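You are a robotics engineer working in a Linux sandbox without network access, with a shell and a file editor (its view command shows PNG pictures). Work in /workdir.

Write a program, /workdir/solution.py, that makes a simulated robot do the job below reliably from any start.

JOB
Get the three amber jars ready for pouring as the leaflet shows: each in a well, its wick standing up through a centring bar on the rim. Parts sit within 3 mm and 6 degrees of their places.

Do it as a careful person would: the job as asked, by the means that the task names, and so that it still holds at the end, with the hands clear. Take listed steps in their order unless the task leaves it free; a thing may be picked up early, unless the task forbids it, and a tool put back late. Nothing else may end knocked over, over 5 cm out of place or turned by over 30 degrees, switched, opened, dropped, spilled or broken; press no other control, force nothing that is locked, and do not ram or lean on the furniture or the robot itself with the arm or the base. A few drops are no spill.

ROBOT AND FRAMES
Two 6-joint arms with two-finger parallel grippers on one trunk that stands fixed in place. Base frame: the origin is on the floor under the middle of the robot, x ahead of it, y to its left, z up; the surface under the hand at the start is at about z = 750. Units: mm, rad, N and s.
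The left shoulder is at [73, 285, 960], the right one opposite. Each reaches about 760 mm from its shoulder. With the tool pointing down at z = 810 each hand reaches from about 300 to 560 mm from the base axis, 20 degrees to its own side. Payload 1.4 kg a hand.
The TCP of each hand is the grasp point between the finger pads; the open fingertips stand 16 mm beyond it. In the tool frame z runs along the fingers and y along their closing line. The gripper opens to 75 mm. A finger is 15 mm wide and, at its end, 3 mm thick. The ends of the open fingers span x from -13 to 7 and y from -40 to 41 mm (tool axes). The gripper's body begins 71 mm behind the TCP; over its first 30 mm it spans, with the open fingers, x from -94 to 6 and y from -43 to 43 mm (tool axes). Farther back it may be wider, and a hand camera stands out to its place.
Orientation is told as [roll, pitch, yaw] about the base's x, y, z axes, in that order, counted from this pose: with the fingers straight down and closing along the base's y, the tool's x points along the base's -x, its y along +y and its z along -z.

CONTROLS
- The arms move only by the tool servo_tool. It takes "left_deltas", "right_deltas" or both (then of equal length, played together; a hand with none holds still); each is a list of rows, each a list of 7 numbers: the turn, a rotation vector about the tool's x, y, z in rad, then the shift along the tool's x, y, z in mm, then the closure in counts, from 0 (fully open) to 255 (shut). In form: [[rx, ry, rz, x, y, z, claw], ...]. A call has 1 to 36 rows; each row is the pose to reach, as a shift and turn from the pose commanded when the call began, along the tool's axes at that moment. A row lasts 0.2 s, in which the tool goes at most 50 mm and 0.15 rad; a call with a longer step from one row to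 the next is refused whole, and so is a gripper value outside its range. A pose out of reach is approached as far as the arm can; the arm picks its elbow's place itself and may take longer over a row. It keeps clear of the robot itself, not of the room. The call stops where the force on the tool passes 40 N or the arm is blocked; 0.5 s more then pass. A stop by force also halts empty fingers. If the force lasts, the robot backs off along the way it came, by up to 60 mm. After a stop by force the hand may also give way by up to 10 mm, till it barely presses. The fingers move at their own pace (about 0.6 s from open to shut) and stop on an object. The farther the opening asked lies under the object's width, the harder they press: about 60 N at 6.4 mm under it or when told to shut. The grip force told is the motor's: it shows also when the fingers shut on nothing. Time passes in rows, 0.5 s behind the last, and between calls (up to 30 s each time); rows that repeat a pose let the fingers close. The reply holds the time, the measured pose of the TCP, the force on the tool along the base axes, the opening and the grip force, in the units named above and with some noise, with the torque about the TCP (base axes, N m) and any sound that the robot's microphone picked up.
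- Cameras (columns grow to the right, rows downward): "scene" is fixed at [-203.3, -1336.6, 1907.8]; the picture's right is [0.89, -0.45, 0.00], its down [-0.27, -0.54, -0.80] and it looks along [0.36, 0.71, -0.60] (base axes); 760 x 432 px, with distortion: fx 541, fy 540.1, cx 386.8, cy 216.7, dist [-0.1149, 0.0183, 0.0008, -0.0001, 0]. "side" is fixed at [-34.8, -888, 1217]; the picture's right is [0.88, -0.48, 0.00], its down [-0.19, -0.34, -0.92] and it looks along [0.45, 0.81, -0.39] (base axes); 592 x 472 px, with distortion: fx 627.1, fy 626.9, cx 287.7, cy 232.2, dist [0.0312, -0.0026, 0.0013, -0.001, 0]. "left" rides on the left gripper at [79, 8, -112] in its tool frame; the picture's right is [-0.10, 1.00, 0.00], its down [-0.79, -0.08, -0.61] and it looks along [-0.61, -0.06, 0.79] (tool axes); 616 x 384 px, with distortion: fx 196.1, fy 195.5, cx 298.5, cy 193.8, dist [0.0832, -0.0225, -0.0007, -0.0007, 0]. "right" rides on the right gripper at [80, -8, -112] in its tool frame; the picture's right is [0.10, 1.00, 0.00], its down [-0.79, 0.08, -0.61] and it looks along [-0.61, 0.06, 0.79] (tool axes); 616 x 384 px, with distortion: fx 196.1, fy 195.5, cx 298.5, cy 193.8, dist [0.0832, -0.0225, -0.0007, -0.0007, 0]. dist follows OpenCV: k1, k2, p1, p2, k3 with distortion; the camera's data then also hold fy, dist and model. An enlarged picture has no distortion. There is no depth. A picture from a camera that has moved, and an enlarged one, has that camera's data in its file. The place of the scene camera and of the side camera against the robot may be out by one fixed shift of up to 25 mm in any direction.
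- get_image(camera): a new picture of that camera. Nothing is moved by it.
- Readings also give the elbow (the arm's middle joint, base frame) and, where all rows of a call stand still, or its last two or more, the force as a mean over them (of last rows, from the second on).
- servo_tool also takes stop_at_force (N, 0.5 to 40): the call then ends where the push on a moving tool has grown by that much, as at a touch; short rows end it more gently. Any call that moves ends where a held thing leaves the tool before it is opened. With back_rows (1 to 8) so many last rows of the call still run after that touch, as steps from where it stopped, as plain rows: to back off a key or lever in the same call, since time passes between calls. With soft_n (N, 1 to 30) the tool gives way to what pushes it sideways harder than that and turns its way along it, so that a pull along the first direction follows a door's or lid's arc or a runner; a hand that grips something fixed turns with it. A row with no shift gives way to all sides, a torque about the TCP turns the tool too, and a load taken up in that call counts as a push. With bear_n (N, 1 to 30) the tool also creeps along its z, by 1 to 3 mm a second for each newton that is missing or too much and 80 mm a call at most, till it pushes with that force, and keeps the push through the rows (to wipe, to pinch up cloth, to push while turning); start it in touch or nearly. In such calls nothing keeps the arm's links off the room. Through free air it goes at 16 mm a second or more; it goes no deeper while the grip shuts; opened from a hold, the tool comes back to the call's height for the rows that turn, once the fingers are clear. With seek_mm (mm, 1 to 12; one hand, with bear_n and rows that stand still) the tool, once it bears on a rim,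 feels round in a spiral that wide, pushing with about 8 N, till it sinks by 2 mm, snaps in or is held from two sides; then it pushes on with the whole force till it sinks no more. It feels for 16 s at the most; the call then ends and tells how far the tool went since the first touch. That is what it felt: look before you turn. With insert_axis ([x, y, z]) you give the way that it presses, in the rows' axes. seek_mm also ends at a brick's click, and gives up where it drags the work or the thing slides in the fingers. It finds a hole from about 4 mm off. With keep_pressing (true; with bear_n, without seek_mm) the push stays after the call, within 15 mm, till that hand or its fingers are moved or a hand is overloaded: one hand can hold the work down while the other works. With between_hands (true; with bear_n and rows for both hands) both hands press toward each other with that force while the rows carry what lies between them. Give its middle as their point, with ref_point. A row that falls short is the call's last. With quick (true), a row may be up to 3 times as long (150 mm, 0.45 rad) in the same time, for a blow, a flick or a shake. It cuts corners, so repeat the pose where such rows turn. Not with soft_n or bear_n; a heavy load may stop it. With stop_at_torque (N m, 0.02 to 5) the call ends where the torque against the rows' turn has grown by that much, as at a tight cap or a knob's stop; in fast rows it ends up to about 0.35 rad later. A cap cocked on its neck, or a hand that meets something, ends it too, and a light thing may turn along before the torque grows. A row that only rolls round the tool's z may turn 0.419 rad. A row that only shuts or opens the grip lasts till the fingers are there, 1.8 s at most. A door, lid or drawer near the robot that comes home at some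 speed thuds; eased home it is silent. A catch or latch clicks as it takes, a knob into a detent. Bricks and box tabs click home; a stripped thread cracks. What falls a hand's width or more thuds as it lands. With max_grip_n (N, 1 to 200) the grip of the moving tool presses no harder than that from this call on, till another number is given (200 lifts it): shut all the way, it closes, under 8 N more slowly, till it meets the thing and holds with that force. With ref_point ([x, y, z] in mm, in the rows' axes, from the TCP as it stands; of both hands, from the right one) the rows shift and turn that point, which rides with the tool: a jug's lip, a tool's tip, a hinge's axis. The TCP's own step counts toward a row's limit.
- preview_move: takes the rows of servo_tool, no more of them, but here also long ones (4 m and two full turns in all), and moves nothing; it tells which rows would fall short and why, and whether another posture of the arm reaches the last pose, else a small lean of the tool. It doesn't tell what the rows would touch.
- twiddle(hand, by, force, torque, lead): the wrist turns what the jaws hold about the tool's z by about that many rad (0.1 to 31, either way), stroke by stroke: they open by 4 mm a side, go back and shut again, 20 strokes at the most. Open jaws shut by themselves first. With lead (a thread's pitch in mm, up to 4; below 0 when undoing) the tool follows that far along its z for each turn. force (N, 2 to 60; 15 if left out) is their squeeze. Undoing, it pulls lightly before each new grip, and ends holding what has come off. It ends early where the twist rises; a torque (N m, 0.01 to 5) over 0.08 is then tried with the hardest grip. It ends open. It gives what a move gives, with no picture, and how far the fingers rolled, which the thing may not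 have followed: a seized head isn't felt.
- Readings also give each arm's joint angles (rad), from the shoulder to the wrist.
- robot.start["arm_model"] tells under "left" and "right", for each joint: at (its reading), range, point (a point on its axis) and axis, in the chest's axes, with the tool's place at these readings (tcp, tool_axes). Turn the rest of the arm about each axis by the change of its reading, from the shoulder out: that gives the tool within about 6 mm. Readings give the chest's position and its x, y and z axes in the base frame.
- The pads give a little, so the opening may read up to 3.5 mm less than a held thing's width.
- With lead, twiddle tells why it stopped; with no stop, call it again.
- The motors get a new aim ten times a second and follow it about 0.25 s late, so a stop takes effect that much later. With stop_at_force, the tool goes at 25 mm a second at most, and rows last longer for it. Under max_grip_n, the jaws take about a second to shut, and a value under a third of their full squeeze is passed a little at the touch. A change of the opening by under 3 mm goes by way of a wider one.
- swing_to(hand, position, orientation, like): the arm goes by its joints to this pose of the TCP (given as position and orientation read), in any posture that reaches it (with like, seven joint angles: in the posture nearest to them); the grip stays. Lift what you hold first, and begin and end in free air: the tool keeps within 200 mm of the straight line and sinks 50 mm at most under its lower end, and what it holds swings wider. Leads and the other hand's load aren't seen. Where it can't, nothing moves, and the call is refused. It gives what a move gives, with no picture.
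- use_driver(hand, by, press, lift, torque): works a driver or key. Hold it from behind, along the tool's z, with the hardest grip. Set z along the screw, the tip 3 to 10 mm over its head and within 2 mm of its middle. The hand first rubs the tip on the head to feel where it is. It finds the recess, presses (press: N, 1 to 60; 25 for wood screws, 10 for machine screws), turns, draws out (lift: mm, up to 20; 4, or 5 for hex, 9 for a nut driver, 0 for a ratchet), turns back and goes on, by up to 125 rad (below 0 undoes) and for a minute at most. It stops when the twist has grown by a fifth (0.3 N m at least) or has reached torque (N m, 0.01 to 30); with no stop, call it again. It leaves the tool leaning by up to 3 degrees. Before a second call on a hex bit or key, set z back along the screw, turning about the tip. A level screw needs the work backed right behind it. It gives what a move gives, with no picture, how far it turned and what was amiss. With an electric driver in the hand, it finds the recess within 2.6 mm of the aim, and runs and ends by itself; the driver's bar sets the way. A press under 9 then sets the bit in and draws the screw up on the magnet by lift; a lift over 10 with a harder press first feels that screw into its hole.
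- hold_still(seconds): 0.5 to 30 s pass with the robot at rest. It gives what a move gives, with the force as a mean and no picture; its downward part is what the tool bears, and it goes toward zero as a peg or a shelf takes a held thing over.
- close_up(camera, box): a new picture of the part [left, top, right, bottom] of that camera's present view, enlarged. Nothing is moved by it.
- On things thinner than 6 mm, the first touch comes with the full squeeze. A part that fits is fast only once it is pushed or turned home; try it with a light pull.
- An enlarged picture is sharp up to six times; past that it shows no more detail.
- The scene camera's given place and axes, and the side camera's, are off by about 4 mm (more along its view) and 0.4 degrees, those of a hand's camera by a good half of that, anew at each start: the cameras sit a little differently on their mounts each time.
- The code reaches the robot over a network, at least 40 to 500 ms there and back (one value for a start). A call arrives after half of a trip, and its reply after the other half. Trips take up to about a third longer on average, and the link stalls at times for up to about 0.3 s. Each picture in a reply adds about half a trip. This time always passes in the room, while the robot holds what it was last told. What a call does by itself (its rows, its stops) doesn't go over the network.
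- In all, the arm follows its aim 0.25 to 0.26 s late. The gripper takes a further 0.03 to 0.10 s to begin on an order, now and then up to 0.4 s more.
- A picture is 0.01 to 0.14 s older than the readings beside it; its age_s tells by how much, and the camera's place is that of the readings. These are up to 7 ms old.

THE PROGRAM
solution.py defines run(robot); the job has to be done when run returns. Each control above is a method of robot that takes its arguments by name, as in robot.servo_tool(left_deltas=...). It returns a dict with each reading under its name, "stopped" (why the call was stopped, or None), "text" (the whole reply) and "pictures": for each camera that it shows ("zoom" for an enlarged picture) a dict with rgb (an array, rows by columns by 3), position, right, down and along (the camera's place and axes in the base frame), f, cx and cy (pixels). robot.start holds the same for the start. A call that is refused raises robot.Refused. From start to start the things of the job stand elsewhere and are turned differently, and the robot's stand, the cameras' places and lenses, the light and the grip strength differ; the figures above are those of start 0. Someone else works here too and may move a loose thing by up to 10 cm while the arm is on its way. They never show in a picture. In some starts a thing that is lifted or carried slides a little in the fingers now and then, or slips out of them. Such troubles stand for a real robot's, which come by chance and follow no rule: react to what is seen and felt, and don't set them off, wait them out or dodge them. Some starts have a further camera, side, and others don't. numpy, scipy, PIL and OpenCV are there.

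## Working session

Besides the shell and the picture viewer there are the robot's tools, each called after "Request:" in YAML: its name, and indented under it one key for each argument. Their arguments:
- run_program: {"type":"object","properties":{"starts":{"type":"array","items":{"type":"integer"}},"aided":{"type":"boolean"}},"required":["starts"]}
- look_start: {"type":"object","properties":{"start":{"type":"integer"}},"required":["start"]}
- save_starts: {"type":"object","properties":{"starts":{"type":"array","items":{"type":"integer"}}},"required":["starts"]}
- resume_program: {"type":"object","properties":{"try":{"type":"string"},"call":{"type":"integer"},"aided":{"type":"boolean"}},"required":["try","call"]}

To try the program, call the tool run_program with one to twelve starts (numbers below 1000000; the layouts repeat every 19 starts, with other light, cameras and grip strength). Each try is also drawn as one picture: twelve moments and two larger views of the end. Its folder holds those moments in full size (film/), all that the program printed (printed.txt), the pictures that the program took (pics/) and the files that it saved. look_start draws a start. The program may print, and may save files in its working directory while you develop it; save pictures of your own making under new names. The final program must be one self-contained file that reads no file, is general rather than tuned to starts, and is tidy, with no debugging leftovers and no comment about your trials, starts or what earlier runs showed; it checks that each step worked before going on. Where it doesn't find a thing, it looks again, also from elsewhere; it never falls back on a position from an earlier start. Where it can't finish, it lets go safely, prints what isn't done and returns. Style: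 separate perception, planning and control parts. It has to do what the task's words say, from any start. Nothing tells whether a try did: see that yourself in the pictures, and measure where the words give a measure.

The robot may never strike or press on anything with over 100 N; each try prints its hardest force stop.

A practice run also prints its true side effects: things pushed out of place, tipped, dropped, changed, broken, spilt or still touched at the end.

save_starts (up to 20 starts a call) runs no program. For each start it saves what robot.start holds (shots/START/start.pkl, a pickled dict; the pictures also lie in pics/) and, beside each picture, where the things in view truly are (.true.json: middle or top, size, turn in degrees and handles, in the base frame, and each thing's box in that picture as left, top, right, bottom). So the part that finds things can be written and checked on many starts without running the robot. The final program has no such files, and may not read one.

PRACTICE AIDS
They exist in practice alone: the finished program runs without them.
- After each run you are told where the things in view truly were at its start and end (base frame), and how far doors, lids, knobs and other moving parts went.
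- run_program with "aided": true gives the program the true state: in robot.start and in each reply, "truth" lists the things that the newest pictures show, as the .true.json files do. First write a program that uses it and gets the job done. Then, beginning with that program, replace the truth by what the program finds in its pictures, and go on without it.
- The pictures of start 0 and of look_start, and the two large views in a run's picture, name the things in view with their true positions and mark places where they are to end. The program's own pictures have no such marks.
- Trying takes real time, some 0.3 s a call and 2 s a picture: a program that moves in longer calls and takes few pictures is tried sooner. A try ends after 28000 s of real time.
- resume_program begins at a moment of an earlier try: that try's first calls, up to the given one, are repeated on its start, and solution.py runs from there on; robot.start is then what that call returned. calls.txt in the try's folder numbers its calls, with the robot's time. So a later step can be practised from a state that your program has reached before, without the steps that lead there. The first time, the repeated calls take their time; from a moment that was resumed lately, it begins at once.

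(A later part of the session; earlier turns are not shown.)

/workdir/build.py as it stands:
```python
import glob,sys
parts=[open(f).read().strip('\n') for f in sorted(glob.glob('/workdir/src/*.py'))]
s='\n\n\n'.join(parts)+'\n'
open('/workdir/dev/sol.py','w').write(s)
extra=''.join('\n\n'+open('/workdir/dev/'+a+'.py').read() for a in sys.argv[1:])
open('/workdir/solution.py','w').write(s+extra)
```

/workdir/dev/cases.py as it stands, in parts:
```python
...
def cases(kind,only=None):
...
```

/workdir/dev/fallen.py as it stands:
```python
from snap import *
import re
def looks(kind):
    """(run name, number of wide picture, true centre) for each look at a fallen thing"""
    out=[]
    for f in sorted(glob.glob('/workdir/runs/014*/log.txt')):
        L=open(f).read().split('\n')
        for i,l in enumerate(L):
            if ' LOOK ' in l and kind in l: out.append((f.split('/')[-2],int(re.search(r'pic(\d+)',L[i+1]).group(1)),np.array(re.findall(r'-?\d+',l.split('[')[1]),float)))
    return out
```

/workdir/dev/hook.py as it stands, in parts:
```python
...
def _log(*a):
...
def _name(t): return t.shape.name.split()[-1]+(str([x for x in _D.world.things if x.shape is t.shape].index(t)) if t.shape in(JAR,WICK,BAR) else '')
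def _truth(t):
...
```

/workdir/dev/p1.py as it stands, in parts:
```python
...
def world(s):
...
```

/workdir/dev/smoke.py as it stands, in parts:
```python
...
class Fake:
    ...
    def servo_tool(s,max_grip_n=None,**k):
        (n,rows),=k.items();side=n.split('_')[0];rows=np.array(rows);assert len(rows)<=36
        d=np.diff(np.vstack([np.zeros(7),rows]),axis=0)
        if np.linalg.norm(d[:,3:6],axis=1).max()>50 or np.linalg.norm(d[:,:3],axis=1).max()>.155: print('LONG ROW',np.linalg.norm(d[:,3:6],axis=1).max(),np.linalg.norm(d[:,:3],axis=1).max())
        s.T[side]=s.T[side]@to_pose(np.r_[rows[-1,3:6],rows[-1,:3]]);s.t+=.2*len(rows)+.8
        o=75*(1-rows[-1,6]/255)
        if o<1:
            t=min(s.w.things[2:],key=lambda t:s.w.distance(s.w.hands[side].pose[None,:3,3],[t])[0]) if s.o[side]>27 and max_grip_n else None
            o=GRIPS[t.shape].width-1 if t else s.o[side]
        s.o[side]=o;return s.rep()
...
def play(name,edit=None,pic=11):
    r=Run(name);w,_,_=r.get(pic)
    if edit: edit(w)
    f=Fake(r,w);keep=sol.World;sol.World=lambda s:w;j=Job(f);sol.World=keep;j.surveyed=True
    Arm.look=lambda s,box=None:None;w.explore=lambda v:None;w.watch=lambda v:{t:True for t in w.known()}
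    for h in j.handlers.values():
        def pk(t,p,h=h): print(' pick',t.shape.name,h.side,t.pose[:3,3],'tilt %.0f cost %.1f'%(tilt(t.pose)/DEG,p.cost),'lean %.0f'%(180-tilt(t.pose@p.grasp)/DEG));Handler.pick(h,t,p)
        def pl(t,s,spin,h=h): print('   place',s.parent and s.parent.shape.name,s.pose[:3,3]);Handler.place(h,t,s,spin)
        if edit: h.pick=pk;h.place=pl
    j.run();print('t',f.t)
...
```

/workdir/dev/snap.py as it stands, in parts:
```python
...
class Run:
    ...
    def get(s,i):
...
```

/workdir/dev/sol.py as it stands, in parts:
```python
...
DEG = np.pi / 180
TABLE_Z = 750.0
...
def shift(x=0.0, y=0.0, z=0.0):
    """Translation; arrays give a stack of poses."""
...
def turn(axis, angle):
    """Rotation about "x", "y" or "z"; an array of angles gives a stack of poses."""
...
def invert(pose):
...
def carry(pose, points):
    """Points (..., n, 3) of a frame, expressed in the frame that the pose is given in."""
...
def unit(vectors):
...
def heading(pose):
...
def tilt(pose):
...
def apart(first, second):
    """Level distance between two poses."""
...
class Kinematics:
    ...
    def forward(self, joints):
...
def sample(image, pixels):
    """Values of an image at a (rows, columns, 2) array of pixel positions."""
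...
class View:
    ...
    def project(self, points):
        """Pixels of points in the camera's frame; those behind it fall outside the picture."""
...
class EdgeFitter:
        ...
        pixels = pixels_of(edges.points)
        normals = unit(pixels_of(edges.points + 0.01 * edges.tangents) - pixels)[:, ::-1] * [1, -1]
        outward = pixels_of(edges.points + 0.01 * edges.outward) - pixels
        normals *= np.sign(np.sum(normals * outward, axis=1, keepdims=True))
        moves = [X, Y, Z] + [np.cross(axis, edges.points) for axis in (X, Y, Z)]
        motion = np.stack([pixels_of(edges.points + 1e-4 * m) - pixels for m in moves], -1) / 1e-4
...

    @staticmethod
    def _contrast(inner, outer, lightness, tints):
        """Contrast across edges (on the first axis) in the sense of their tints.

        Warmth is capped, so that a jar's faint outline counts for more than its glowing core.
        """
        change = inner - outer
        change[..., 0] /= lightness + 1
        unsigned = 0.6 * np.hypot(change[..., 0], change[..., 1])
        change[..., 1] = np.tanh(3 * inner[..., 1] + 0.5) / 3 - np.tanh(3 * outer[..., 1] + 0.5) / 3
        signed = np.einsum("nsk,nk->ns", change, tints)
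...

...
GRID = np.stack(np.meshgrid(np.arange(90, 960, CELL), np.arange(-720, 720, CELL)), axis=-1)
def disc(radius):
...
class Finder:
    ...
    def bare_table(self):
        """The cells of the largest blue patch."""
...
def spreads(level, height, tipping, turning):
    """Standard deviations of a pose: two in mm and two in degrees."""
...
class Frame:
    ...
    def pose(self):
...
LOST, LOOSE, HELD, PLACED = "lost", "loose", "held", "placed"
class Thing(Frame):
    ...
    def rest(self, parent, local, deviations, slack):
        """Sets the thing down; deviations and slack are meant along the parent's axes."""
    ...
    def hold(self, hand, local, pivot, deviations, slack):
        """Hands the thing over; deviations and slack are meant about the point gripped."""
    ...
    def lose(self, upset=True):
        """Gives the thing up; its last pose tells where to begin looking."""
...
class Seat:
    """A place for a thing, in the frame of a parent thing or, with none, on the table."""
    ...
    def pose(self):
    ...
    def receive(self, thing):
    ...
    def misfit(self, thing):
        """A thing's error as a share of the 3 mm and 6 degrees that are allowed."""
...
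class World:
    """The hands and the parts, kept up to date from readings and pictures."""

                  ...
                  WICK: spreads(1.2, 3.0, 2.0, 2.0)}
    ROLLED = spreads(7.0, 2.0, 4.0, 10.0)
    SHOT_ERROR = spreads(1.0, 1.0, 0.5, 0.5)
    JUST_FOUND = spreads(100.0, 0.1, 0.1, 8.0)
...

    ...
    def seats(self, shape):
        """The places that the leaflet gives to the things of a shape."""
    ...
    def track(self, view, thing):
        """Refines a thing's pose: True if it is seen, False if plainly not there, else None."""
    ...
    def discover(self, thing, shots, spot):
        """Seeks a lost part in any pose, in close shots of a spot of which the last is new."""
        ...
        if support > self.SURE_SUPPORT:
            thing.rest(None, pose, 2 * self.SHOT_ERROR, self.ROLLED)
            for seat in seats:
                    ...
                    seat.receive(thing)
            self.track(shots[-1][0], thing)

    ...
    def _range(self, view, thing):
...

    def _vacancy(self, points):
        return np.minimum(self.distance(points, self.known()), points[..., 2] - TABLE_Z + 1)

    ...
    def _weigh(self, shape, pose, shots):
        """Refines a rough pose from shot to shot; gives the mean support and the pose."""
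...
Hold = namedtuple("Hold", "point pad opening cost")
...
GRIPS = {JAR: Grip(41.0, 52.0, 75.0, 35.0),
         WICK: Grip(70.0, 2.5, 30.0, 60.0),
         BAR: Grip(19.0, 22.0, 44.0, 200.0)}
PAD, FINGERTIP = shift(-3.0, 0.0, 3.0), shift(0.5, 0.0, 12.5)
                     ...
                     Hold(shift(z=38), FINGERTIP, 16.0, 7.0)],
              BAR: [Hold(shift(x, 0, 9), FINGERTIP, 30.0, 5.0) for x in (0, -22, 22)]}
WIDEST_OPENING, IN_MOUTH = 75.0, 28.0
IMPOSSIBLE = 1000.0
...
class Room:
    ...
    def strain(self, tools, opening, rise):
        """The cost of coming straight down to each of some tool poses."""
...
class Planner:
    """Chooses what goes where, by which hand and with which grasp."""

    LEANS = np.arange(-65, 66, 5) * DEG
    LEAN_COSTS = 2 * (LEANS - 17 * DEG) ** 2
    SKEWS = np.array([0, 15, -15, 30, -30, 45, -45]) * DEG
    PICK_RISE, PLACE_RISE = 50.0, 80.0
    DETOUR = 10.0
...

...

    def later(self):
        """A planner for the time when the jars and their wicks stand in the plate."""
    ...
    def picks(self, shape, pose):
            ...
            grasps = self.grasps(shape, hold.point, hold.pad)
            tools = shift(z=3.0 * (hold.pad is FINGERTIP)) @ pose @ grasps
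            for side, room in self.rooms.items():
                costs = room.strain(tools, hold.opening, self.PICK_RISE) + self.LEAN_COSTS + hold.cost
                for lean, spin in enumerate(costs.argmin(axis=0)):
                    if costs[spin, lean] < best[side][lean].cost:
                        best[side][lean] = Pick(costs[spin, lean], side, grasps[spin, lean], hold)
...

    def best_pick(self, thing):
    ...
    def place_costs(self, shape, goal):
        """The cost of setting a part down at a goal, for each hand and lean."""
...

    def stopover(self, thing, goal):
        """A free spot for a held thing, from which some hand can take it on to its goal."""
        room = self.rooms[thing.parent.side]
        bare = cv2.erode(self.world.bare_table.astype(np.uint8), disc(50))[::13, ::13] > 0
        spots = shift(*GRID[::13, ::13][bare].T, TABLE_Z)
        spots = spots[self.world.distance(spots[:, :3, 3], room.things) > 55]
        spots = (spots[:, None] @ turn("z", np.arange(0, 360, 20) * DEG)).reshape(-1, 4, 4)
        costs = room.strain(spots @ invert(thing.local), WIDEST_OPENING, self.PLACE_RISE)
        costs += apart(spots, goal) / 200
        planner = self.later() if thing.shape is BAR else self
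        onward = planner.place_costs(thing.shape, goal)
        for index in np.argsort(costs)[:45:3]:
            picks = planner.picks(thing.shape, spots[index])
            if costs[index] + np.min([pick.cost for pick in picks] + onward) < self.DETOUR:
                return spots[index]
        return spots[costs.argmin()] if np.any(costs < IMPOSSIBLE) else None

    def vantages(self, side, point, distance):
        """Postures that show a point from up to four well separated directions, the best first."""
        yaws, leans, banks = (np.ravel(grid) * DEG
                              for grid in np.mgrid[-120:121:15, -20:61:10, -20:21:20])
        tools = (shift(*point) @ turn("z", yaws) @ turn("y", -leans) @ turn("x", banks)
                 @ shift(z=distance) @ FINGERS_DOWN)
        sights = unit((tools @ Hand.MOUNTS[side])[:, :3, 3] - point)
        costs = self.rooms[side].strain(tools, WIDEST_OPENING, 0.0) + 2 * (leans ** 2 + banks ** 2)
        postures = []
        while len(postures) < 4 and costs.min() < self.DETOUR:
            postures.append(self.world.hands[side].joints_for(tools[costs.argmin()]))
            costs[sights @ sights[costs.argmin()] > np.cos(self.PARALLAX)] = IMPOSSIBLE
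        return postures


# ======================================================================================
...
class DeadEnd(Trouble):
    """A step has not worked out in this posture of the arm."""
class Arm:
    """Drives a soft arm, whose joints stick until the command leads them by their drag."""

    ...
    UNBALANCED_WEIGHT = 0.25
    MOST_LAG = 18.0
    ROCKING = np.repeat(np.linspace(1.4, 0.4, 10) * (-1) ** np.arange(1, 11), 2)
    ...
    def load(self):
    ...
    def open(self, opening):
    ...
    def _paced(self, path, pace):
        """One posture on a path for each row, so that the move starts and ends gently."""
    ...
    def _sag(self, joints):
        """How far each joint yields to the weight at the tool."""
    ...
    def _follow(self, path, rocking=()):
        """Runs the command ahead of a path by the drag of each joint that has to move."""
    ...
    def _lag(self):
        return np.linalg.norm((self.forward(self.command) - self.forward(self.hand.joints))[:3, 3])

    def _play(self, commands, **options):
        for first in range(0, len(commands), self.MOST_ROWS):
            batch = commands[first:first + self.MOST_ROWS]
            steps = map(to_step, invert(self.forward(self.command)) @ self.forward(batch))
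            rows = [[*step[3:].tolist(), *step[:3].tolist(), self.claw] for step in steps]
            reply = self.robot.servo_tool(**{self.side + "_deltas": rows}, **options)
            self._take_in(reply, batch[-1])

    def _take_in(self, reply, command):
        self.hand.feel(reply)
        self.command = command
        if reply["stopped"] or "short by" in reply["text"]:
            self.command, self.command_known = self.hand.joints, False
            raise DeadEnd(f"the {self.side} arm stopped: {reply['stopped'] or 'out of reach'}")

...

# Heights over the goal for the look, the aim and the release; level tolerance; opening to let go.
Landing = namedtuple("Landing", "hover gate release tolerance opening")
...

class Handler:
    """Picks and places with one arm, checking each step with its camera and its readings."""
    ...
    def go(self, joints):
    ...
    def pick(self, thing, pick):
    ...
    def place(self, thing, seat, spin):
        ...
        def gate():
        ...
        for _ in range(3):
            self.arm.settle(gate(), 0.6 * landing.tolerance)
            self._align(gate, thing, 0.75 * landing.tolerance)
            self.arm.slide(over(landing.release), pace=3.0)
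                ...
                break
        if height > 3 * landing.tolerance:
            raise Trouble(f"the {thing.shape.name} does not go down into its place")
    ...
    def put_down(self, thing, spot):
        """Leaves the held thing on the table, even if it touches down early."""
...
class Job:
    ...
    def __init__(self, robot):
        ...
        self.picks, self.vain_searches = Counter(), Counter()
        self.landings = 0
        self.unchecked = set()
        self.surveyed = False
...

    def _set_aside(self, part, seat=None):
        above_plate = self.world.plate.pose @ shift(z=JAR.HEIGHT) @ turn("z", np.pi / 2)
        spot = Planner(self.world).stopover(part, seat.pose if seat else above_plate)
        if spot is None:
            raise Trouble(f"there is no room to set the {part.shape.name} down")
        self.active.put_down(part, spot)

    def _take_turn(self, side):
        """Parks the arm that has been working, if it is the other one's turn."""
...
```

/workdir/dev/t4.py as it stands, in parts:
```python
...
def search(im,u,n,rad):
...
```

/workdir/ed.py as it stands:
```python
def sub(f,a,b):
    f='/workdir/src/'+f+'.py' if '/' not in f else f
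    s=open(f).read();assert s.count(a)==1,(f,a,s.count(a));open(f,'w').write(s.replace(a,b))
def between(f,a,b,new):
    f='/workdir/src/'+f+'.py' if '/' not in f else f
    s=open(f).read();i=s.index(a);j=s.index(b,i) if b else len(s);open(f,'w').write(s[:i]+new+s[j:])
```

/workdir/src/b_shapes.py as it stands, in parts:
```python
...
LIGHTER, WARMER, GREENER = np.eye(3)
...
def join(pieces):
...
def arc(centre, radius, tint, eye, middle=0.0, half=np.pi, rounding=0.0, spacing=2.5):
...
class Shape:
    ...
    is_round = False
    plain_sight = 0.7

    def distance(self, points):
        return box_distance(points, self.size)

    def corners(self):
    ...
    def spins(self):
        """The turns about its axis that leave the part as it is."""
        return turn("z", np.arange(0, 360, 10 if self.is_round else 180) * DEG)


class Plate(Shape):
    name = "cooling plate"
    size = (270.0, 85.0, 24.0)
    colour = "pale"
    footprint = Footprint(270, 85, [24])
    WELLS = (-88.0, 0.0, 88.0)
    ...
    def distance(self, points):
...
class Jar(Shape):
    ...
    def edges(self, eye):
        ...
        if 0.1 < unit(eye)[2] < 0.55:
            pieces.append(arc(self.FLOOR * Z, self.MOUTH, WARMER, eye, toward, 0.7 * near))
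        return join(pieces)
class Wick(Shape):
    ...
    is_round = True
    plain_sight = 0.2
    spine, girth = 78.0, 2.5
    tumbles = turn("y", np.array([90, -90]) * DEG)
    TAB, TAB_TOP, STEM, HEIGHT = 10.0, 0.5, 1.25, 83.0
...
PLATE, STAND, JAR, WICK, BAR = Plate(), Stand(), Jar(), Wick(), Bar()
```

View /tmp/a.png

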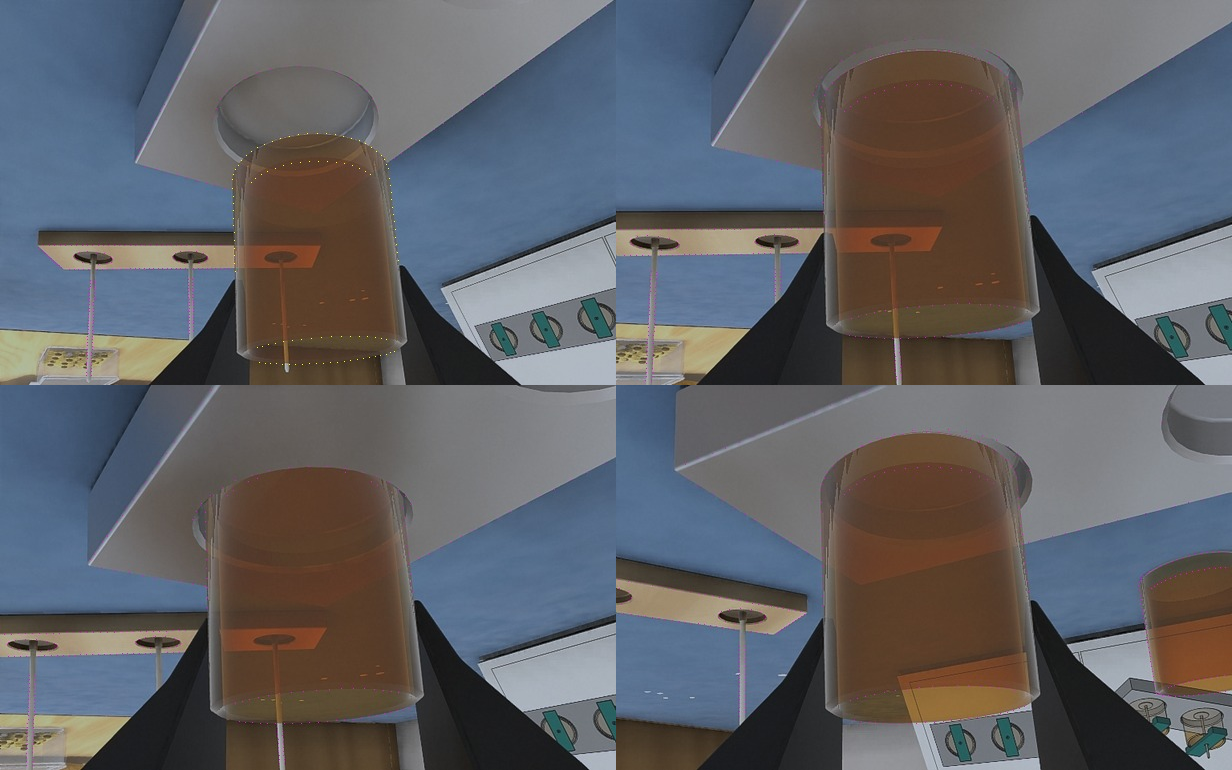

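```bash
cd /workdir/dev && cat > t12.py <<'EOF'
from snap import *
import sol
np.set_printoptions(precision=2)
for name in sys.argv[1:]:
    r=Run(name)
    for i in range(11,45):
        w,v,T=r.get(i)
        if v.focal<200: continue
        cam=w.hands[v.camera].camera
        for t in w.jars:
            eye=(invert(t.pose)@cam.pose)[:3,3]
            if t.status==LOST or w._range(v,t)>200 or not .1<unit(eye)[2]<.6 or not w.track(v,t): continue
            eye=(invert(t.pose)@cam.pose)[:3,3];a=np.arctan2(eye[1],eye[0])+np.linspace(-.8,.8,15);zs=np.arange(2.5,11,.25)
            P=np.stack(np.broadcast_arrays(26*np.cos(a)[:,None],26*np.sin(a)[:,None],zs),-1)
            F=sample(v.features,v.project(carry(invert(cam.pose)@t.pose,P))).mean(0);g=np.diff(F[:,1]);k=g.argmax()
            print(name[4:],i,t.status,'el %.2f z %.1f'%(unit(eye)[2],zs[k]+.12),'W',F[max(k-4,0),1].round(2),F[min(k+5,len(F)-1),1].round(2))
EOF
python t12.py 015_start47 | head -20; cat > st.py <<'EOF'
import re,glob,sys,numpy as np
np.set_printoptions(precision=1,suppress=True,linewidth=160)
D={}
for f in sorted(sum([glob.glob('/workdir/runs/%s*/log.txt'%a) for a in sys.argv[1:]],[])):
    last=None;kind=None
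    for l in open(f):
        m=re.search(r' (PICK|PLACE) ([a-z]+)',l)
        if m: kind=m.groups()
        m=re.search(r'slide .* miss \((.*?)\)',l)
        if m: last=eval(m.group(1))
        if ' shut ' in l or ' PLACED ' in l: D.setdefault(kind,[]).append(last)
        m=re.search(r'held \((.*?)\)',l)
        if m: D.setdefault(('held',kind[1]),[]).append(eval(m.group(1)))
        m=re.search(r'PLACED \w+ ([\d.]+)',l)
        if m: D.setdefault(('misfit',kind[1]),[]).append((3*float(m.group(1)),0,0))
for k in sorted(D):
    a=np.array(D[k]);print(k,len(a),'level',np.percentile(np.hypot(a[:,0],a[:,1]),[50,90,100]),'z',np.percentile(a[:,2],[0,10,50,90,100]))
EOF
python st.py 015
```

```text
start47 22 loose el 0.51 z 8.1 W 0.1 0.33
start47 23 held el 0.51 z 8.1 W 0.27 0.38
start47 25 held el 0.51 z 7.9 W 0.44 0.5
start47 26 held el 0.51 z 7.9 W 0.45 0.47
start47 27 held el 0.51 z 8.4 W 0.09 0.47
start47 29 held el 0.51 z 7.9 W 0.46 0.54
start47 30 held el 0.52 z 8.1 W 0.48 0.5
start47 31 held el 0.52 z 8.1 W 0.45 0.48
start47 32 held el 0.52 z 8.9 W -0.0 0.53
start47 33 held el 0.52 z 8.1 W 0.44 0.47
start47 34 held el 0.52 z 8.9 W -0.02 0.52
start47 38 loose el 0.44 z 8.1 W 0.1 0.4
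start47 39 held el 0.40 z 7.9 W 0.33 0.5
start47 41 placed el 0.47 z 10.4 W -0.01 0.49
start47 41 held el 0.41 z 7.9 W 0.51 0.52
start47 41 placed el 0.56 z 10.4 W -0.01 0.28
start47 42 placed el 0.39 z 9.9 W -0.04 0.37
start47 42 held el 0.40 z 7.9 W 0.45 0.54
start47 42 placed el 0.47 z 9.9 W -0.02 0.13
start47 43 placed el 0.32 z 10.4 W -0.05 0.35
('PICK', 'bar') 38 level [1.  1.9 3. ] z [-2.8 -1.2  0.   1.2  4. ]
('PICK', 'jar') 36 level [1.2 1.9 3.6] z [-3.4 -1.1 -0.1  1.7  6.3]
('PICK', 'wick') 36 level [0.8 1.4 1.9] z [-2.7 -1.2 -0.1  0.8  1.5]
('PLACE', 'bar') 36 level [0.5 1.  1.3] z [-1.8 -0.8  0.5  1.2  1.8]
('PLACE', 'jar') 36 level [1.2 2.1 2.3] z [1.2 1.6 2.4 3.3 4.2]
('PLACE', 'wick') 36 level [0.5 1.4 2.2] z [-0.8 -0.3  0.1  0.9  1.5]
('held', 'bar') 38 level [0.8 1.7 6.9] z [-3.4 -1.2 -0.1  1.2  2.4]
('held', 'jar') 36 level [1.  2.3 3.3] z [-4.3 -1.6  0.   1.1  4.1]
('held', 'wick') 36 level [0.8 2.1 3.1] z [-3.5 -1.1 -0.1  1.1  2.6]
('misfit', 'bar') 36 level [0.8 1.2 1.7] z [0. 0. 0. 0. 0.]
('misfit', 'jar') 36 level [0.8 1.7 2.1] z [0. 0. 0. 0. 0.]
('misfit', 'wick') 36 level [0.8 1.4 1.6] z [0. 0. 0. 0. 0.]
```

```bash
cd /workdir && cat > /tmp/e.py <<'EOF'
from ed import *
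sub('b_shapes','''            pieces.append(arc(self.FLOOR * Z, self.MOUTH, WARMER, eye, toward, 0.7 * near))''','''            pieces.append(arc((self.FLOOR + 1) * Z, self.RADIUS, WARMER, eye, toward, 0.5 * near))''')
sub('h_arm','''        return np.linalg.norm((self.forward(self.command) - self.forward(self.hand.joints))[:3, 3])''','''        due, read = self.forward([self.command + self._sag(self.command), self.hand.joints])
        return np.linalg.norm((due - read)[:3, 3])''')
sub('h_arm','MOST_LAG = 18.0','MOST_LAG = 20.0')
between('i_handler','# Heights over the goal','class Handler','''# Heights over the goal for the look, the aim and the release; the level errors allowed in the aim
# and at the release; the opening that lets go.
Landing = namedtuple("Landing", "hover gate release precision tolerance opening")
LANDINGS = {JAR: Landing(35.0, 19.0, -2.0, 1.4, 3.2, 70.0),
            WICK: Landing(75.0, 7.0, 0.5, 1.0, 1.6, IN_MOUTH),
            BAR: Landing(80.0, 40.0, 1.0, 1.2, 2.0, IN_MOUTH)}


''')
sub('i_handler','''gate(), 0.6 * landing.tolerance)''','''gate(), landing.precision)''')
sub('i_handler','''0.75 * landing.tolerance)''','''1.25 * landing.precision)''')
sub('i_handler','''if height > 3 * landing.tolerance:''','''if height > landing.tolerance + 3.5:''')
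EOF
python /tmp/e.py && cat > dev/fault.py <<'EOF'
# development only: opens the fingers during some carries, to practise the recovery
_travel=Arm.travel;_F={}
def _faulty(a,wp):
    if not _F:
        rng=_F['rng']=np.random.default_rng(int(np.sum(a.robot.start['pictures']['left']['rgb'])))
        _F['left']={s:rng.integers(3) for s in _KINDS}
    part=a.load
    if not part or part.shape not in _KINDS: return _travel(a,wp)
    _F['left'][part.shape]-=1
    if _F['left'][part.shape]!=-1: return _travel(a,wp)
    c=np.array([a.hand.joints,*wp]);fine=np.vstack([*np.linspace(c[:-1],c[1:],6,False,axis=1),c[-1:]]);P=a._paced(fine,14.)
    n=max(3,int(len(P)*min(1,_F['rng'].uniform(.1,1.05))));P=P[:n]
    if n>30: a._follow(P[:n-25]);P=P[n-25:]
    P=[p-a._sag(p) for p in P];st=list(map(to_step,invert(a.forward(a.command))@a.forward(P)));claw=255*(1-(GRIPS[part.shape].width+8)/75)
    rows=[[*s[3:].tolist(),*s[:3].tolist(),255 if i<len(st)-2 else claw] for i,s in enumerate(st)];a.claw=claw
    try: a._take_in(a.robot.servo_tool(**{a.side+'_deltas':rows}),P[-1])
    except Trouble: pass
    a.robot.get_image(camera='scene');_log('DROPPED',_name(part),_truth(part));a.command,a.command_known=a.hand.joints,False
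    raise DeadEnd('test drop')
Arm.travel=_faulty;_KINDS=(JAR,WICK,BAR)
EOF
cat >> dev/hook.py <<'EOF'
def print(*a):
    import builtins
    s=' '.join(map(str,a));_log('PRINT',s)
    if not s.startswith(('All','Taking')): builtins.print(s)
EOF
python build.py hook fault && cd dev && cat > t13.py <<'EOF'
from cases import *
for num,n,c,shape,w,shots,T in cases('jar',[0,6,9,10,16,18,19]):
    t=[x for x in w.jars if x.status==LOST][0];sc=[];w._weigh=lambda *a:(sc.append(World._weigh(w,*a)),sc[-1])[1];w.discover(t,shots,c+[20,-20,0]);t.lose()
    sc=sorted([(s,p) for s,p in sc if np.linalg.norm(carry(p,JAR.corners()).mean(0)-c)<15],key=lambda a:-a[0])
    print(num,'%.2f'%sc[0][0],sc[0][1][:3,2],'rival %.2f'%max([0]+[s for s,p in sc if p[:3,2]@sc[0][1][:3,2]<.9]))
EOF
python t13.py > /tmp/w.txt & cd dev; cat > t14.py <<'EOF'
from smoke import *
rng=np.random.default_rng(int(sys.argv[2]))
def edit(w):
    j=w.jars[0];j.rest(None,shift(*j.pose[:2,3],776)@turn('z',rng.uniform(0,6.3))@turn('y',np.pi/2)@shift(z=-29),w.SHOT_ERROR,w.ROLLED)
    p=w.plate.pose@shift(rng.uniform(-100,100),rng.choice([-100,100]),5.5)
    w.wicks[0].rest(None,p@turn('z',rng.uniform(0,6.3))@turn('y',96*DEG)@shift(z=-41),w.SHOT_ERROR,w.ROLLED)
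play(sys.argv[1],edit)
EOF
timeout 500 python t14.py 015_start43 1; wait; cat /tmp/w.txt
```

```text
 pick jar left [571.2 202.8 750. ] tilt 0 cost 0.9 lean 25
   place cooling plate [464.9  36.5 761.7]
 pick jar right [596.1   7.6 750. ] tilt 0 cost 1.2 lean 40
   place cooling plate [464.9 -51.5 761.9]
 pick jar left [400.4 175.2 776. ] tilt 90 cost 3.8 lean 51
 pick jar right [363. -18. 750.] tilt 0 cost 0.9 lean 20
   place cooling plate [ 464.9 -139.5  762. ]
 pick wick right [ 458.2 -244.4  756. ] tilt 0 cost 0.7 lean 20
   place jar [ 464.9 -139.5  769. ]
 pick wick right [ 518.2 -244.8  755.9] tilt 0 cost 0.7 lean 20
   place jar [464.9 -51.5 768.9]
 pick centring bar right [ 446.3 -429.   750. ] tilt 0 cost 1.1 lean 15
   place jar [464.9 -51.4 813.9]
 pick centring bar right [ 525.1 -347.9  750. ] tilt 0 cost 1.4 lean 10
   place jar [ 464.9 -139.4  814. ]
All jars are in place.
Not done: 1 of the wicks not in place.
Not done: 1 of the centring bars not in place.
t 543.2000000000003
0 0.00 [0. 0. 1.] rival 0.00
6 0.83 [ 0.5  0.9 -0. ] rival 0.74
9 0.90 [ 0.5  0.9 -0. ] rival 0.74
10 0.82 [ 0.3 -0.9 -0. ] rival 0.68
16 0.84 [ 0.7 -0.8 -0. ] rival 0.71
18 0.86 [-0.  1.  0.] rival 0.77
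19 0.79 [ 0.  0. -1.] rival 0.71bash: cd: dev: No such file or directory
```

```bash
cd /workdir/dev && cat > t15.py <<'EOF'
from snap import *
w,_,_=Run(sys.argv[1]).get(11);kind=sys.argv[2];P=w.plate.pose
if kind=='wick':
    for j,s in zip(w.jars,w.seats(JAR)): s.receive(j)
t=w.wicks[0] if kind=='wick' else w.jars[0]
for b in w.bars: b.local=shift(0,900,750)
print(P[:3,3],w.stand.pose[:3,3])
for d in [(0,110),(0,-110),(100,-100),(-190,0),(-190,100),(270,0)]:
    row=[]
    for a in range(0,360,30):
        c=carry(P,np.array([[*d,0]]))[0]
        t.rest(None,shift(*c[:2],755.5 if kind=='wick' else 776)@turn('z',a*DEG)@turn('y',(96 if kind=='wick' else 90)*DEG)@shift(z=-t.shape.size[2]/2),w.SHOT_ERROR,w.ROLLED)
        p=Planner(w).best_pick(t);row.append('%4.1f%s%+3d'%(p.cost,p.side[0],np.sign(-p.grasp[2,0])*(180-tilt(p.grasp)/DEG)) if p.cost<1000 else '   --   ')
    print(c[:2].round(),*row)
EOF
python t15.py 015_start43 wick > /tmp/w.txt & python t15.py 015_start43 jar; wait; cat /tmp/w.txt; python - <<'EOF'
import pickle
s=pickle.load(open('/workdir/shots/0/start.pkl','rb'));print(s['arm_model']['right']['range'])
EOF
```

```text
[464.9 -51.6 749.9] [ 458.2 -244.4  750. ]
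[575. -52.]    --       --       --     9.5l-45    --     9.7l-45  3.9r-45  3.6r-50  3.9r-50  4.1r-40 11.5r-54    --   
[355. -52.]  8.3r+65  3.8l+65  3.7l+59  2.7r+65  2.6r+54  3.1l-40  4.2r-35  3.2l+54  3.0l+65  3.9r-40  3.3r+59  3.2r+65
[ 365. -152.]  3.1r+65  4.7r+65  2.7r+65  2.6r+59  2.7r+50  3.2l-40  4.0r-40  3.6l+59  4.1r-45  5.0r-50  6.5r-54    --   
[465. 138.]    --       --     6.5l-59  3.4l+50  3.3l-40  3.0l-40  3.1l-40  3.2r-40  3.0r-40  4.0r-50 10.0r-45    --   
[565. 138.]    --       --    12.8l-65  5.1l-50  9.9l-54 10.6l-59  8.1l-35  4.1r-45  4.2r-45  9.9r-45    --       --   
[ 465. -322.]    --       --       --     6.6r-65  5.7r-65  4.3r-45  3.2r-40  3.4r-40  3.5r+54  2.6r+54  2.7r+59    --   
[464.9 -51.6 749.9] [ 458.2 -244.4  750. ]
[575. -52.]    --       --    13.0l+65 10.2l-50  9.7l-54 13.2r-59 10.8r-65 13.0r-59  9.8r-54  9.6r+65 11.8r+65    --   
[355. -52.]    --       --    10.7l-54  9.4l-50  8.2r+65  8.8r+65 10.9r-65  8.8l+65  9.3r-50  9.9r-50 11.2r-54    --   
[ 365. -152.]    --       --    12.5l-59  8.2r+65  8.3r+65  9.1r+65 10.2l+65 10.3r-59 10.0r-54  9.3r+65 12.5r-65    --   
[465. 138.]    --    11.1l+65  8.5l+65  9.0l+65  9.3l-50  8.9l-50  9.1l-50  9.2r-50 10.7r-65 12.6r-59 13.6r-65    --   
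[565. 138.]    --       --    11.6l+65  9.0l+65  9.4l-50  8.9l-50  9.0l-50 10.4l-54    --    10.3r-45 14.3r-54    --   
[ 465. -322.]    --       --       --    14.1r-65 12.2r-54  9.5r-50  9.1r-50  9.3r-50  9.0r+65  8.3r+65  8.5r+65    --   
[[-2.58309, 3.01942], [-1.53589, 2.05949], [0.0, 0.0], [0.03491, 3.05433], [-1.53589, 1.53589], [0.03491, 3.10669], [-2.05949, 2.05949]]
```

```bash
cd /workdir && cat > /tmp/e.py <<'EOF'
from ed import *
sub('b_shapes','''    plain_sight = 0.7

''','''    plain_sight = 0.7
    tipped = 90 * DEG

''')
sub('b_shapes','''    plain_sight = 0.2
''','''    plain_sight = 0.2
    tipped = 96 * DEG
''')
sub('b_shapes','''else 180) * DEG)

''','''else 180) * DEG)

    def on_side(self, sense=1):
        """The part's pose over a spot on the table when it is tipped over about its y axis."""
        pose = turn("y", sense * self.tipped) @ shift(z=-self.size[2] / 2)
        return shift(z=self.size[0] / 2 - pose[2, 3]) @ pose

''')
between('f_world','            thing.rest(None, pose, 2 * self.SHOT_ERROR','            self.track(shots[-1][0]','''            thing.rest(None, pose, 2 * self.SHOT_ERROR, Seat.ASKEW)
            for seat in self._level_seats(thing) + seats:
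                if seat.misfit(thing) < 1.5:
                    seat.receive(thing)
''')
sub('f_world','''    ROLLED = spreads(7.0, 2.0, 4.0, 10.0)
''','')
sub('f_world','''    def _vacancy(self, points):''','''    @staticmethod
    def _level_seats(thing):
        """The ways in which a thing could stand or lie flat where it is, on table or plate."""
        x, y, _ = thing.corners().mean(axis=0)
        upright = turn("z", heading(thing.pose))
        lying = turn("z", heading(thing.pose @ turn("y", -np.pi / 2))) @ thing.shape.on_side()
        return [Seat(None, shift(x, y, TABLE_Z + z) @ rest)
                for z in (0, PLATE.size[2]) for rest in (upright, lying)]

    def _vacancy(self, points):''')
sub('g_planner','''    LEANS = np.arange(-65, 66, 5) * DEG
    LEAN_COSTS = 2 * (LEANS - 17 * DEG) ** 2
''','''    # With the tool far off its axis, a part cannot be stood up, only laid down in a better way.
    LEANS = np.r_[-135:-70:15, -65:66:5, 75:136:15] * DEG
    LEAN_COSTS = np.where(np.abs(LEANS) < 70 * DEG, 2 * (LEANS - 17 * DEG) ** 2,
                          9 + 3 * (np.abs(LEANS) - 90 * DEG) ** 2)
''')
between('g_planner','    def stopover','    def vantages','''    def stopover(self, thing, goal):
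        """A pose on the free table for a held thing, from which it can be taken on to its goal."""
        spots, costs = self._spots(thing, [np.eye(4)])
        if not np.any(costs < IMPOSSIBLE):
            spots, costs = self._spots(thing, [thing.shape.on_side(sense) for sense in (1, -1)])
        if not np.any(costs < IMPOSSIBLE):
            return None
        costs += apart(spots, goal) / 200
        best_here = (costs == costs.min(axis=1, keepdims=True)) & (costs < costs.min() + 0.5)
        choices = (best_here | (costs == costs.min(axis=0))) & (costs < IMPOSSIBLE)
        planner = self.later() if thing.shape is BAR else self
        onward = np.minimum(planner.place_costs(thing.shape, goal), self.DETOUR)
        totals, order = [], np.argsort(costs[choices])
        for spot, cost in zip(spots[choices][order], costs[choices][order]):
            picks = planner.picks(thing.shape, spot)
            totals.append(cost + np.min([pick.cost for pick in picks] + onward))
            if totals[-1] < self.DETOUR:
                break
        return spots[choices][order[np.argmin(totals)]]

    def _spots(self, thing, rests):
        """Poses for a held thing by place and attitude, and the cost of setting it down so."""
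        room = self.rooms[thing.parent.side]
        bare = cv2.erode(self.world.bare_table.astype(np.uint8), disc(50))[::13, ::13] > 0
        places = shift(*GRID[::13, ::13][bare].T, TABLE_Z)
        places = places[self.world.distance(places[:, :3, 3], room.things) > 55]
        spots = places[:, None] @ np.vstack([turn("z", np.arange(0, 360, 20) * DEG) @ rest
                                             for rest in rests])
        return spots, room.strain(shift(z=self.BRUSH) @ spots @ invert(thing.local),
                                  WIDEST_OPENING, self.PLACE_RISE)

''')
sub('g_planner','shift(z=3.0 * (hold.pad is FINGERTIP))','shift(z=self.BRUSH * (hold.pad is FINGERTIP))')
sub('g_planner','PICK_RISE, PLACE_RISE = 50.0, 80.0','PICK_RISE, PLACE_RISE, BRUSH = 50.0, 80.0, 3.0')
sub('g_planner','''                costs = room.strain(tools, hold.opening, self.PICK_RISE) + self.LEAN_COSTS + hold.cost
''','''                costs = room.strain(tools, hold.opening, self.PICK_RISE)
                costs += self.LEAN_COSTS + hold.cost
''')
EOF
python /tmp/e.py && python build.py hook fault && cd dev && cat > t14.py <<'EOF'
from smoke import *
rng=np.random.default_rng(int(sys.argv[2]))
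def edit(w):
    j=w.jars[0];j.rest(None,shift(*j.pose[:2,3],750)@turn('z',rng.uniform(-.5,.5))@JAR.on_side(),w.SHOT_ERROR,Seat.ASKEW)
    p=w.plate.pose@shift(rng.uniform(-100,100),rng.choice([-100,100]),0)
    w.wicks[0].rest(None,shift(*p[:3,3])@turn('z',rng.uniform(-.5,.5))@WICK.on_side(),w.SHOT_ERROR,Seat.ASKEW)
    w.bars[0].local=w.bars[0].local@shift(z=12)@turn('x',np.pi)
play(sys.argv[1],edit);print(time.process_time())
EOF
timeout 560 python t14.py 015_start43 1 > /tmp/w.txt 2>&1 & timeout 560 python /workdir/dev/t14.py 015_start39 2 2>&1 | grep -v 'tilt 0 cost [01]\|place [cj]'; wait; grep -v 'tilt 0 cost [01]\|place [cj]' /tmp/w.txt
```

```text
 pick centring bar right [ 644.8 -123.3  750. ] tilt 0 cost 2.0 lean 35
 pick jar left [387.7 247.9 776. ] tilt 90 cost 9.8 lean 0
 pick jar left [334. 177. 776.] tilt 90 cost 2.8 lean 27
Taking stock again: the jar does not go down into its place.
Taking stock again: the jar does not go down into its place.
Taking stock again: the jar does not go down into its place.
 pick jar left [340.8 158.4 776. ] tilt 90 cost 2.4 lean 36
Taking stock again: the jar does not go down into its place.
Taking stock again: the jar does not go down into its place.
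Taking stock again: the jar does not go down into its place.
 pick wick left [377.3   7.  759.8] tilt 96 cost 15.9 lean 24
Taking stock again: the fingers have missed the wick.
 pick wick right [377.3   7.  759.8] tilt 96 cost 16.5 lean 24
Taking stock again: the fingers have missed the wick.
 pick wick left [377.3   7.  759.8] tilt 96 cost 17.3 lean 13
Taking stock again: the fingers have missed the wick.
 pick wick left [377.3   7.  759.8] tilt 96 cost 17.4 lean 40
Taking stock again: the fingers have missed the wick.
 pick wick right [377.3   7.  759.8] tilt 96 cost 17.8 lean 22
Taking stock again: the fingers have missed the wick.
 pick wick right [377.3   7.  759.8] tilt 96 cost 18.0 lean 13
Taking stock again: the fingers have missed the wick.
 pick wick right [377.3   7.  759.8] tilt 96 cost 18.0 lean 26
Taking stock again: the fingers have missed the wick.
 pick centring bar right [392.5 -94.2 750. ] tilt 0 cost 2.5 lean 15
All jars are in place.
Not done: 1 of the wicks not in place.
Not done: 1 of the centring bars not in place.
t 1346.3999999999992
39.502431867
 pick jar left [342.5 172.5 776. ] tilt 90 cost 3.0 lean 32
Taking stock again: the jar does not go down into its place.
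Taking stock again: the jar does not go down into its place.
Taking stock again: the jar does not go down into its place.
 pick jar left [385.2   0.6 776. ] tilt 90 cost 3.0 lean 35
Taking stock again: the jar does not go down into its place.
Taking stock again: the jar does not go down into its place.
Taking stock again: the jar does not go down into its place.
 pick wick right [ 327.7 -159.6  760. ] tilt 96 cost 16.3 lean 26
Taking stock again: the fingers have missed the wick.
 pick wick left [ 327.7 -159.6  760. ] tilt 96 cost 16.4 lean 13
Taking stock again: the fingers have missed the wick.
 pick wick left [ 327.7 -159.6  760. ] tilt 96 cost 17.3 lean 26
LONG ROW 27.98032258797178 6.272301315090959
Taking stock again: the fingers have missed the wick.
 pick wick right [ 327.7 -159.6  760. ] tilt 96 cost 17.5 lean 40
Taking stock again: the fingers have missed the wick.
 pick wick right [ 327.7 -159.6  760. ] tilt 96 cost 17.7 lean 31
Taking stock again: the fingers have missed the wick.
 pick wick left [ 327.7 -159.6  760. ] tilt 96 cost 18.2 lean 31
Taking stock again: the fingers have missed the wick.
 pick wick left [ 327.7 -159.6  760. ] tilt 96 cost 18.2 lean 23
Taking stock again: the fingers have missed the wick.
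All jars are in place.
Not done: 1 of the wicks not in place.
Not done: 1 of the centring bars not in place.
t 1298.5999999999988
37.162239904
```

```bash
cd /workdir && cat > /tmp/e.py <<'EOF'
from ed import *
between('h_arm','    def _play(self','    def _take_in','''    def _play(self, commands, **options):
        """Sends commands as rows, in calls that stay short of half a turn."""
        while commands:
            poses = invert(self.forward(self.command)) @ self.forward(commands[:self.MOST_ROWS])
            rows = []
            for step in map(to_step, poses):
                rows.append([*step[3:].tolist(), *step[:3].tolist(), self.claw])
                if np.linalg.norm(step[3:]) > 2.5:
                    break
            reply = self.robot.servo_tool(**{self.side + "_deltas": rows}, **options)
            self._take_in(reply, commands[len(rows) - 1])
            commands = commands[len(rows):]

''')
sub('/workdir/dev/smoke.py','s.o[side]>27 and','max_grip_n and')
sub('/workdir/dev/smoke.py','Arm.look=lambda','Arm._sag=lambda s,q:0*q;Arm.look=lambda')
EOF
python /tmp/e.py && python build.py hook fault && cd dev && (timeout 560 python t14.py 015_start43 1 > /tmp/w.txt 2>&1 & timeout 560 python /workdir/dev/t14.py 015_start39 2 2>&1 | grep -v 'tilt 0 cost [01]\|place [cj]'; wait; grep -v 'tilt 0 cost [01]\|place [cj]' /tmp/w.txt)
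```

```text
 pick centring bar right [ 644.8 -123.3  750. ] tilt 0 cost 2.0 lean 35
 pick jar left [387.7 247.9 776. ] tilt 90 cost 9.8 lean 0
 pick jar left [334. 177. 776.] tilt 90 cost 2.8 lean 27
 pick wick left [377.3   7.  759.8] tilt 96 cost 15.9 lean 24
 pick wick left [511.8 175.4 760. ] tilt 96 cost 8.6 lean 31
 pick centring bar right [ 476.9 -220.2  762. ] tilt 180 cost 17.6 lean 45
Taking stock again: there is no room to set the centring bar down.
Taking stock again: there is no room to set the centring bar down.
Taking stock again: there is no room to set the centring bar down.
Taking stock again: there is no room to set the centring bar down.
Taking stock again: there is no room to set the centring bar down.
Taking stock again: there is no room to set the centring bar down.
Taking stock again: there is no room to set the centring bar down.
Taking stock again: there is no room to set the centring bar down.
Taking stock again: there is no room to set the centring bar down.
Taking stock again: there is no room to set the centring bar down.
Taking stock again: there is no room to set the centring bar down.
Taking stock again: there is no room to set the centring bar down.
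Taking stock again: there is no room to set the centring bar down.
Taking stock again: there is no room to set the centring bar down.
Taking stock again: there is no room to set the centring bar down.
Taking stock again: there is no room to set the centring bar down.
Taking stock again: there is no room to set the centring bar down.
Taking stock again: there is no room to set the centring bar down.
Taking stock again: there is no room to set the centring bar down.
Taking stock again: there is no room to set the centring bar down.
Taking stock again: there is no room to set the centring bar down.
Taking stock again: there is no room to set the centring bar down.
Taking stock again: there is no room to set the centring bar down.
Taking stock again: there is no room to set the centring bar down.
Taking stock again: there is no room to set the centring bar down.
Taking stock again: there is no room to set the centring bar down.
Taking stock again: there is no room to set the centring bar down.
Taking stock again: there is no room to set the centring bar down.
Taking stock again: there is no room to set the centring bar down.
Taking stock again: there is no room to set the centring bar down.
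Taking stock again: there is no room to set the centring bar down.
Taking stock again: there is no room to set the centring bar down.
Taking stock again: there is no room to set the centring bar down.
While clearing the hands: there is no room to set the centring bar down.
While clearing the hands: there is no room to set the centring bar down.
While clearing the hands: there is no room to set the centring bar down.
All jars are in place.
All wicks are in place.
Not done: 1 of the centring bars not in place.
t 515.8
53.55592154
 pick jar left [342.5 172.5 776. ] tilt 90 cost 3.0 lean 32
 pick wick right [ 327.7 -159.6  760. ] tilt 96 cost 16.3 lean 26
 pick wick left [331.4  72.5 760. ] tilt 96 cost 8.1 lean 31
 pick centring bar right [ 446.3 -429.   762. ] tilt 180 cost 18.4 lean 45
Taking stock again: there is no room to set the centring bar down.
Taking stock again: there is no room to set the centring bar down.
Taking stock again: there is no room to set the centring bar down.
Taking stock again: there is no room to set the centring bar down.
Taking stock again: there is no room to set the centring bar down.
Taking stock again: there is no room to set the centring bar down.
Taking stock again: there is no room to set the centring bar down.
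Taking stock again: there is no room to set the centring bar down.
Taking stock again: there is no room to set the centring bar down.
Taking stock again: there is no room to set the centring bar down.
Taking stock again: there is no room to set the centring bar down.
Taking stock again: there is no room to set the centring bar down.
Taking stock again: there is no room to set the centring bar down.
Taking stock again: there is no room to set the centring bar down.
Taking stock again: there is no room to set the centring bar down.
Taking stock again: there is no room to set the centring bar down.
Taking stock again: there is no room to set the centring bar down.
Taking stock again: there is no room to set the centring bar down.
Taking stock again: there is no room to set the centring bar down.
Taking stock again: there is no room to set the centring bar down.
Taking stock again: there is no room to set the centring bar down.
Taking stock again: there is no room to set the centring bar down.
Taking stock again: there is no room to set the centring bar down.
Taking stock again: there is no room to set the centring bar down.
Taking stock again: there is no room to set the centring bar down.
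Taking stock again: there is no room to set the centring bar down.
Taking stock again: there is no room to set the centring bar down.
Taking stock again: there is no room to set the centring bar down.
Taking stock again: there is no room to set the centring bar down.
Taking stock again: there is no room to set the centring bar down.
Taking stock again: there is no room to set the centring bar down.
Taking stock again: there is no room to set the centring bar down.
Taking stock again: there is no room to set the centring bar down.
Taking stock again: there is no room to set the centring bar down.
While clearing the hands: there is no room to set the centring bar down.
While clearing the hands: there is no room to set the centring bar down.
While clearing the hands: there is no room to set the centring bar down.
All jars are in place.
All wicks are in place.
Not done: 1 of the centring bars not in place.
t 464.39999999999986
53.305223233
```

```bash
cd /workdir && cat > /tmp/e.py <<'EOF'
from ed import *
sub('g_planner','Hold(shift(x, 0, 9), FINGERTIP, 30.0, 5.0) for x in (0, -22, 22)]}','Hold(shift(x, 0, 7), FINGERTIP, 32.0, 5 + abs(x) / 10) for x in (0, -22, 22)]}')
between('j_job','    def _set_aside','    def _take_turn','''    def _set_aside(self, part, seat=None):
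        """Leaves a held part on the free table or, failing that, where it was taken from."""
        above_plate = self.world.plate.pose @ shift(z=JAR.HEIGHT) @ turn("z", np.pi / 2)
        spot = Planner(self.world).stopover(part, seat.pose if seat else above_plate)
        self.active.put_down(part, self.origin if spot is None else spot)

''')
sub('j_job','''        self.landings = 0
        self._take_turn''','''        self.landings, self.origin = 0, part.pose
        self._take_turn''')
sub('j_job','''        self.landings = 0
''','''        self.landings, self.origin = 0, None
''')
EOF
python /tmp/e.py && python build.py hook fault; cd dev && timeout 560 python t14.py 015_start43 1 2>&1 | grep -v 'tilt 0 cost [01]\|place [cj]' | uniq -c
```

```text
      1  pick jar left [342.5 172.5 776. ] tilt 90 cost 3.0 lean 32
      1  pick wick right [ 327.7 -159.6  760. ] tilt 96 cost 16.3 lean 26
      1  pick wick left [331.4  72.5 760. ] tilt 96 cost 8.1 lean 31
      1  pick centring bar right [ 446.3 -429.   762. ] tilt 180 cost 18.1 lean 45
      1  pick centring bar right [ 325.  -296.9  786. ] tilt 90 cost 3.1 lean 45
      1 All jars are in place.
      1 All wicks are in place.
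      1 All centring bars are in place.
      1 t 552.6
      1 31.528375263
```

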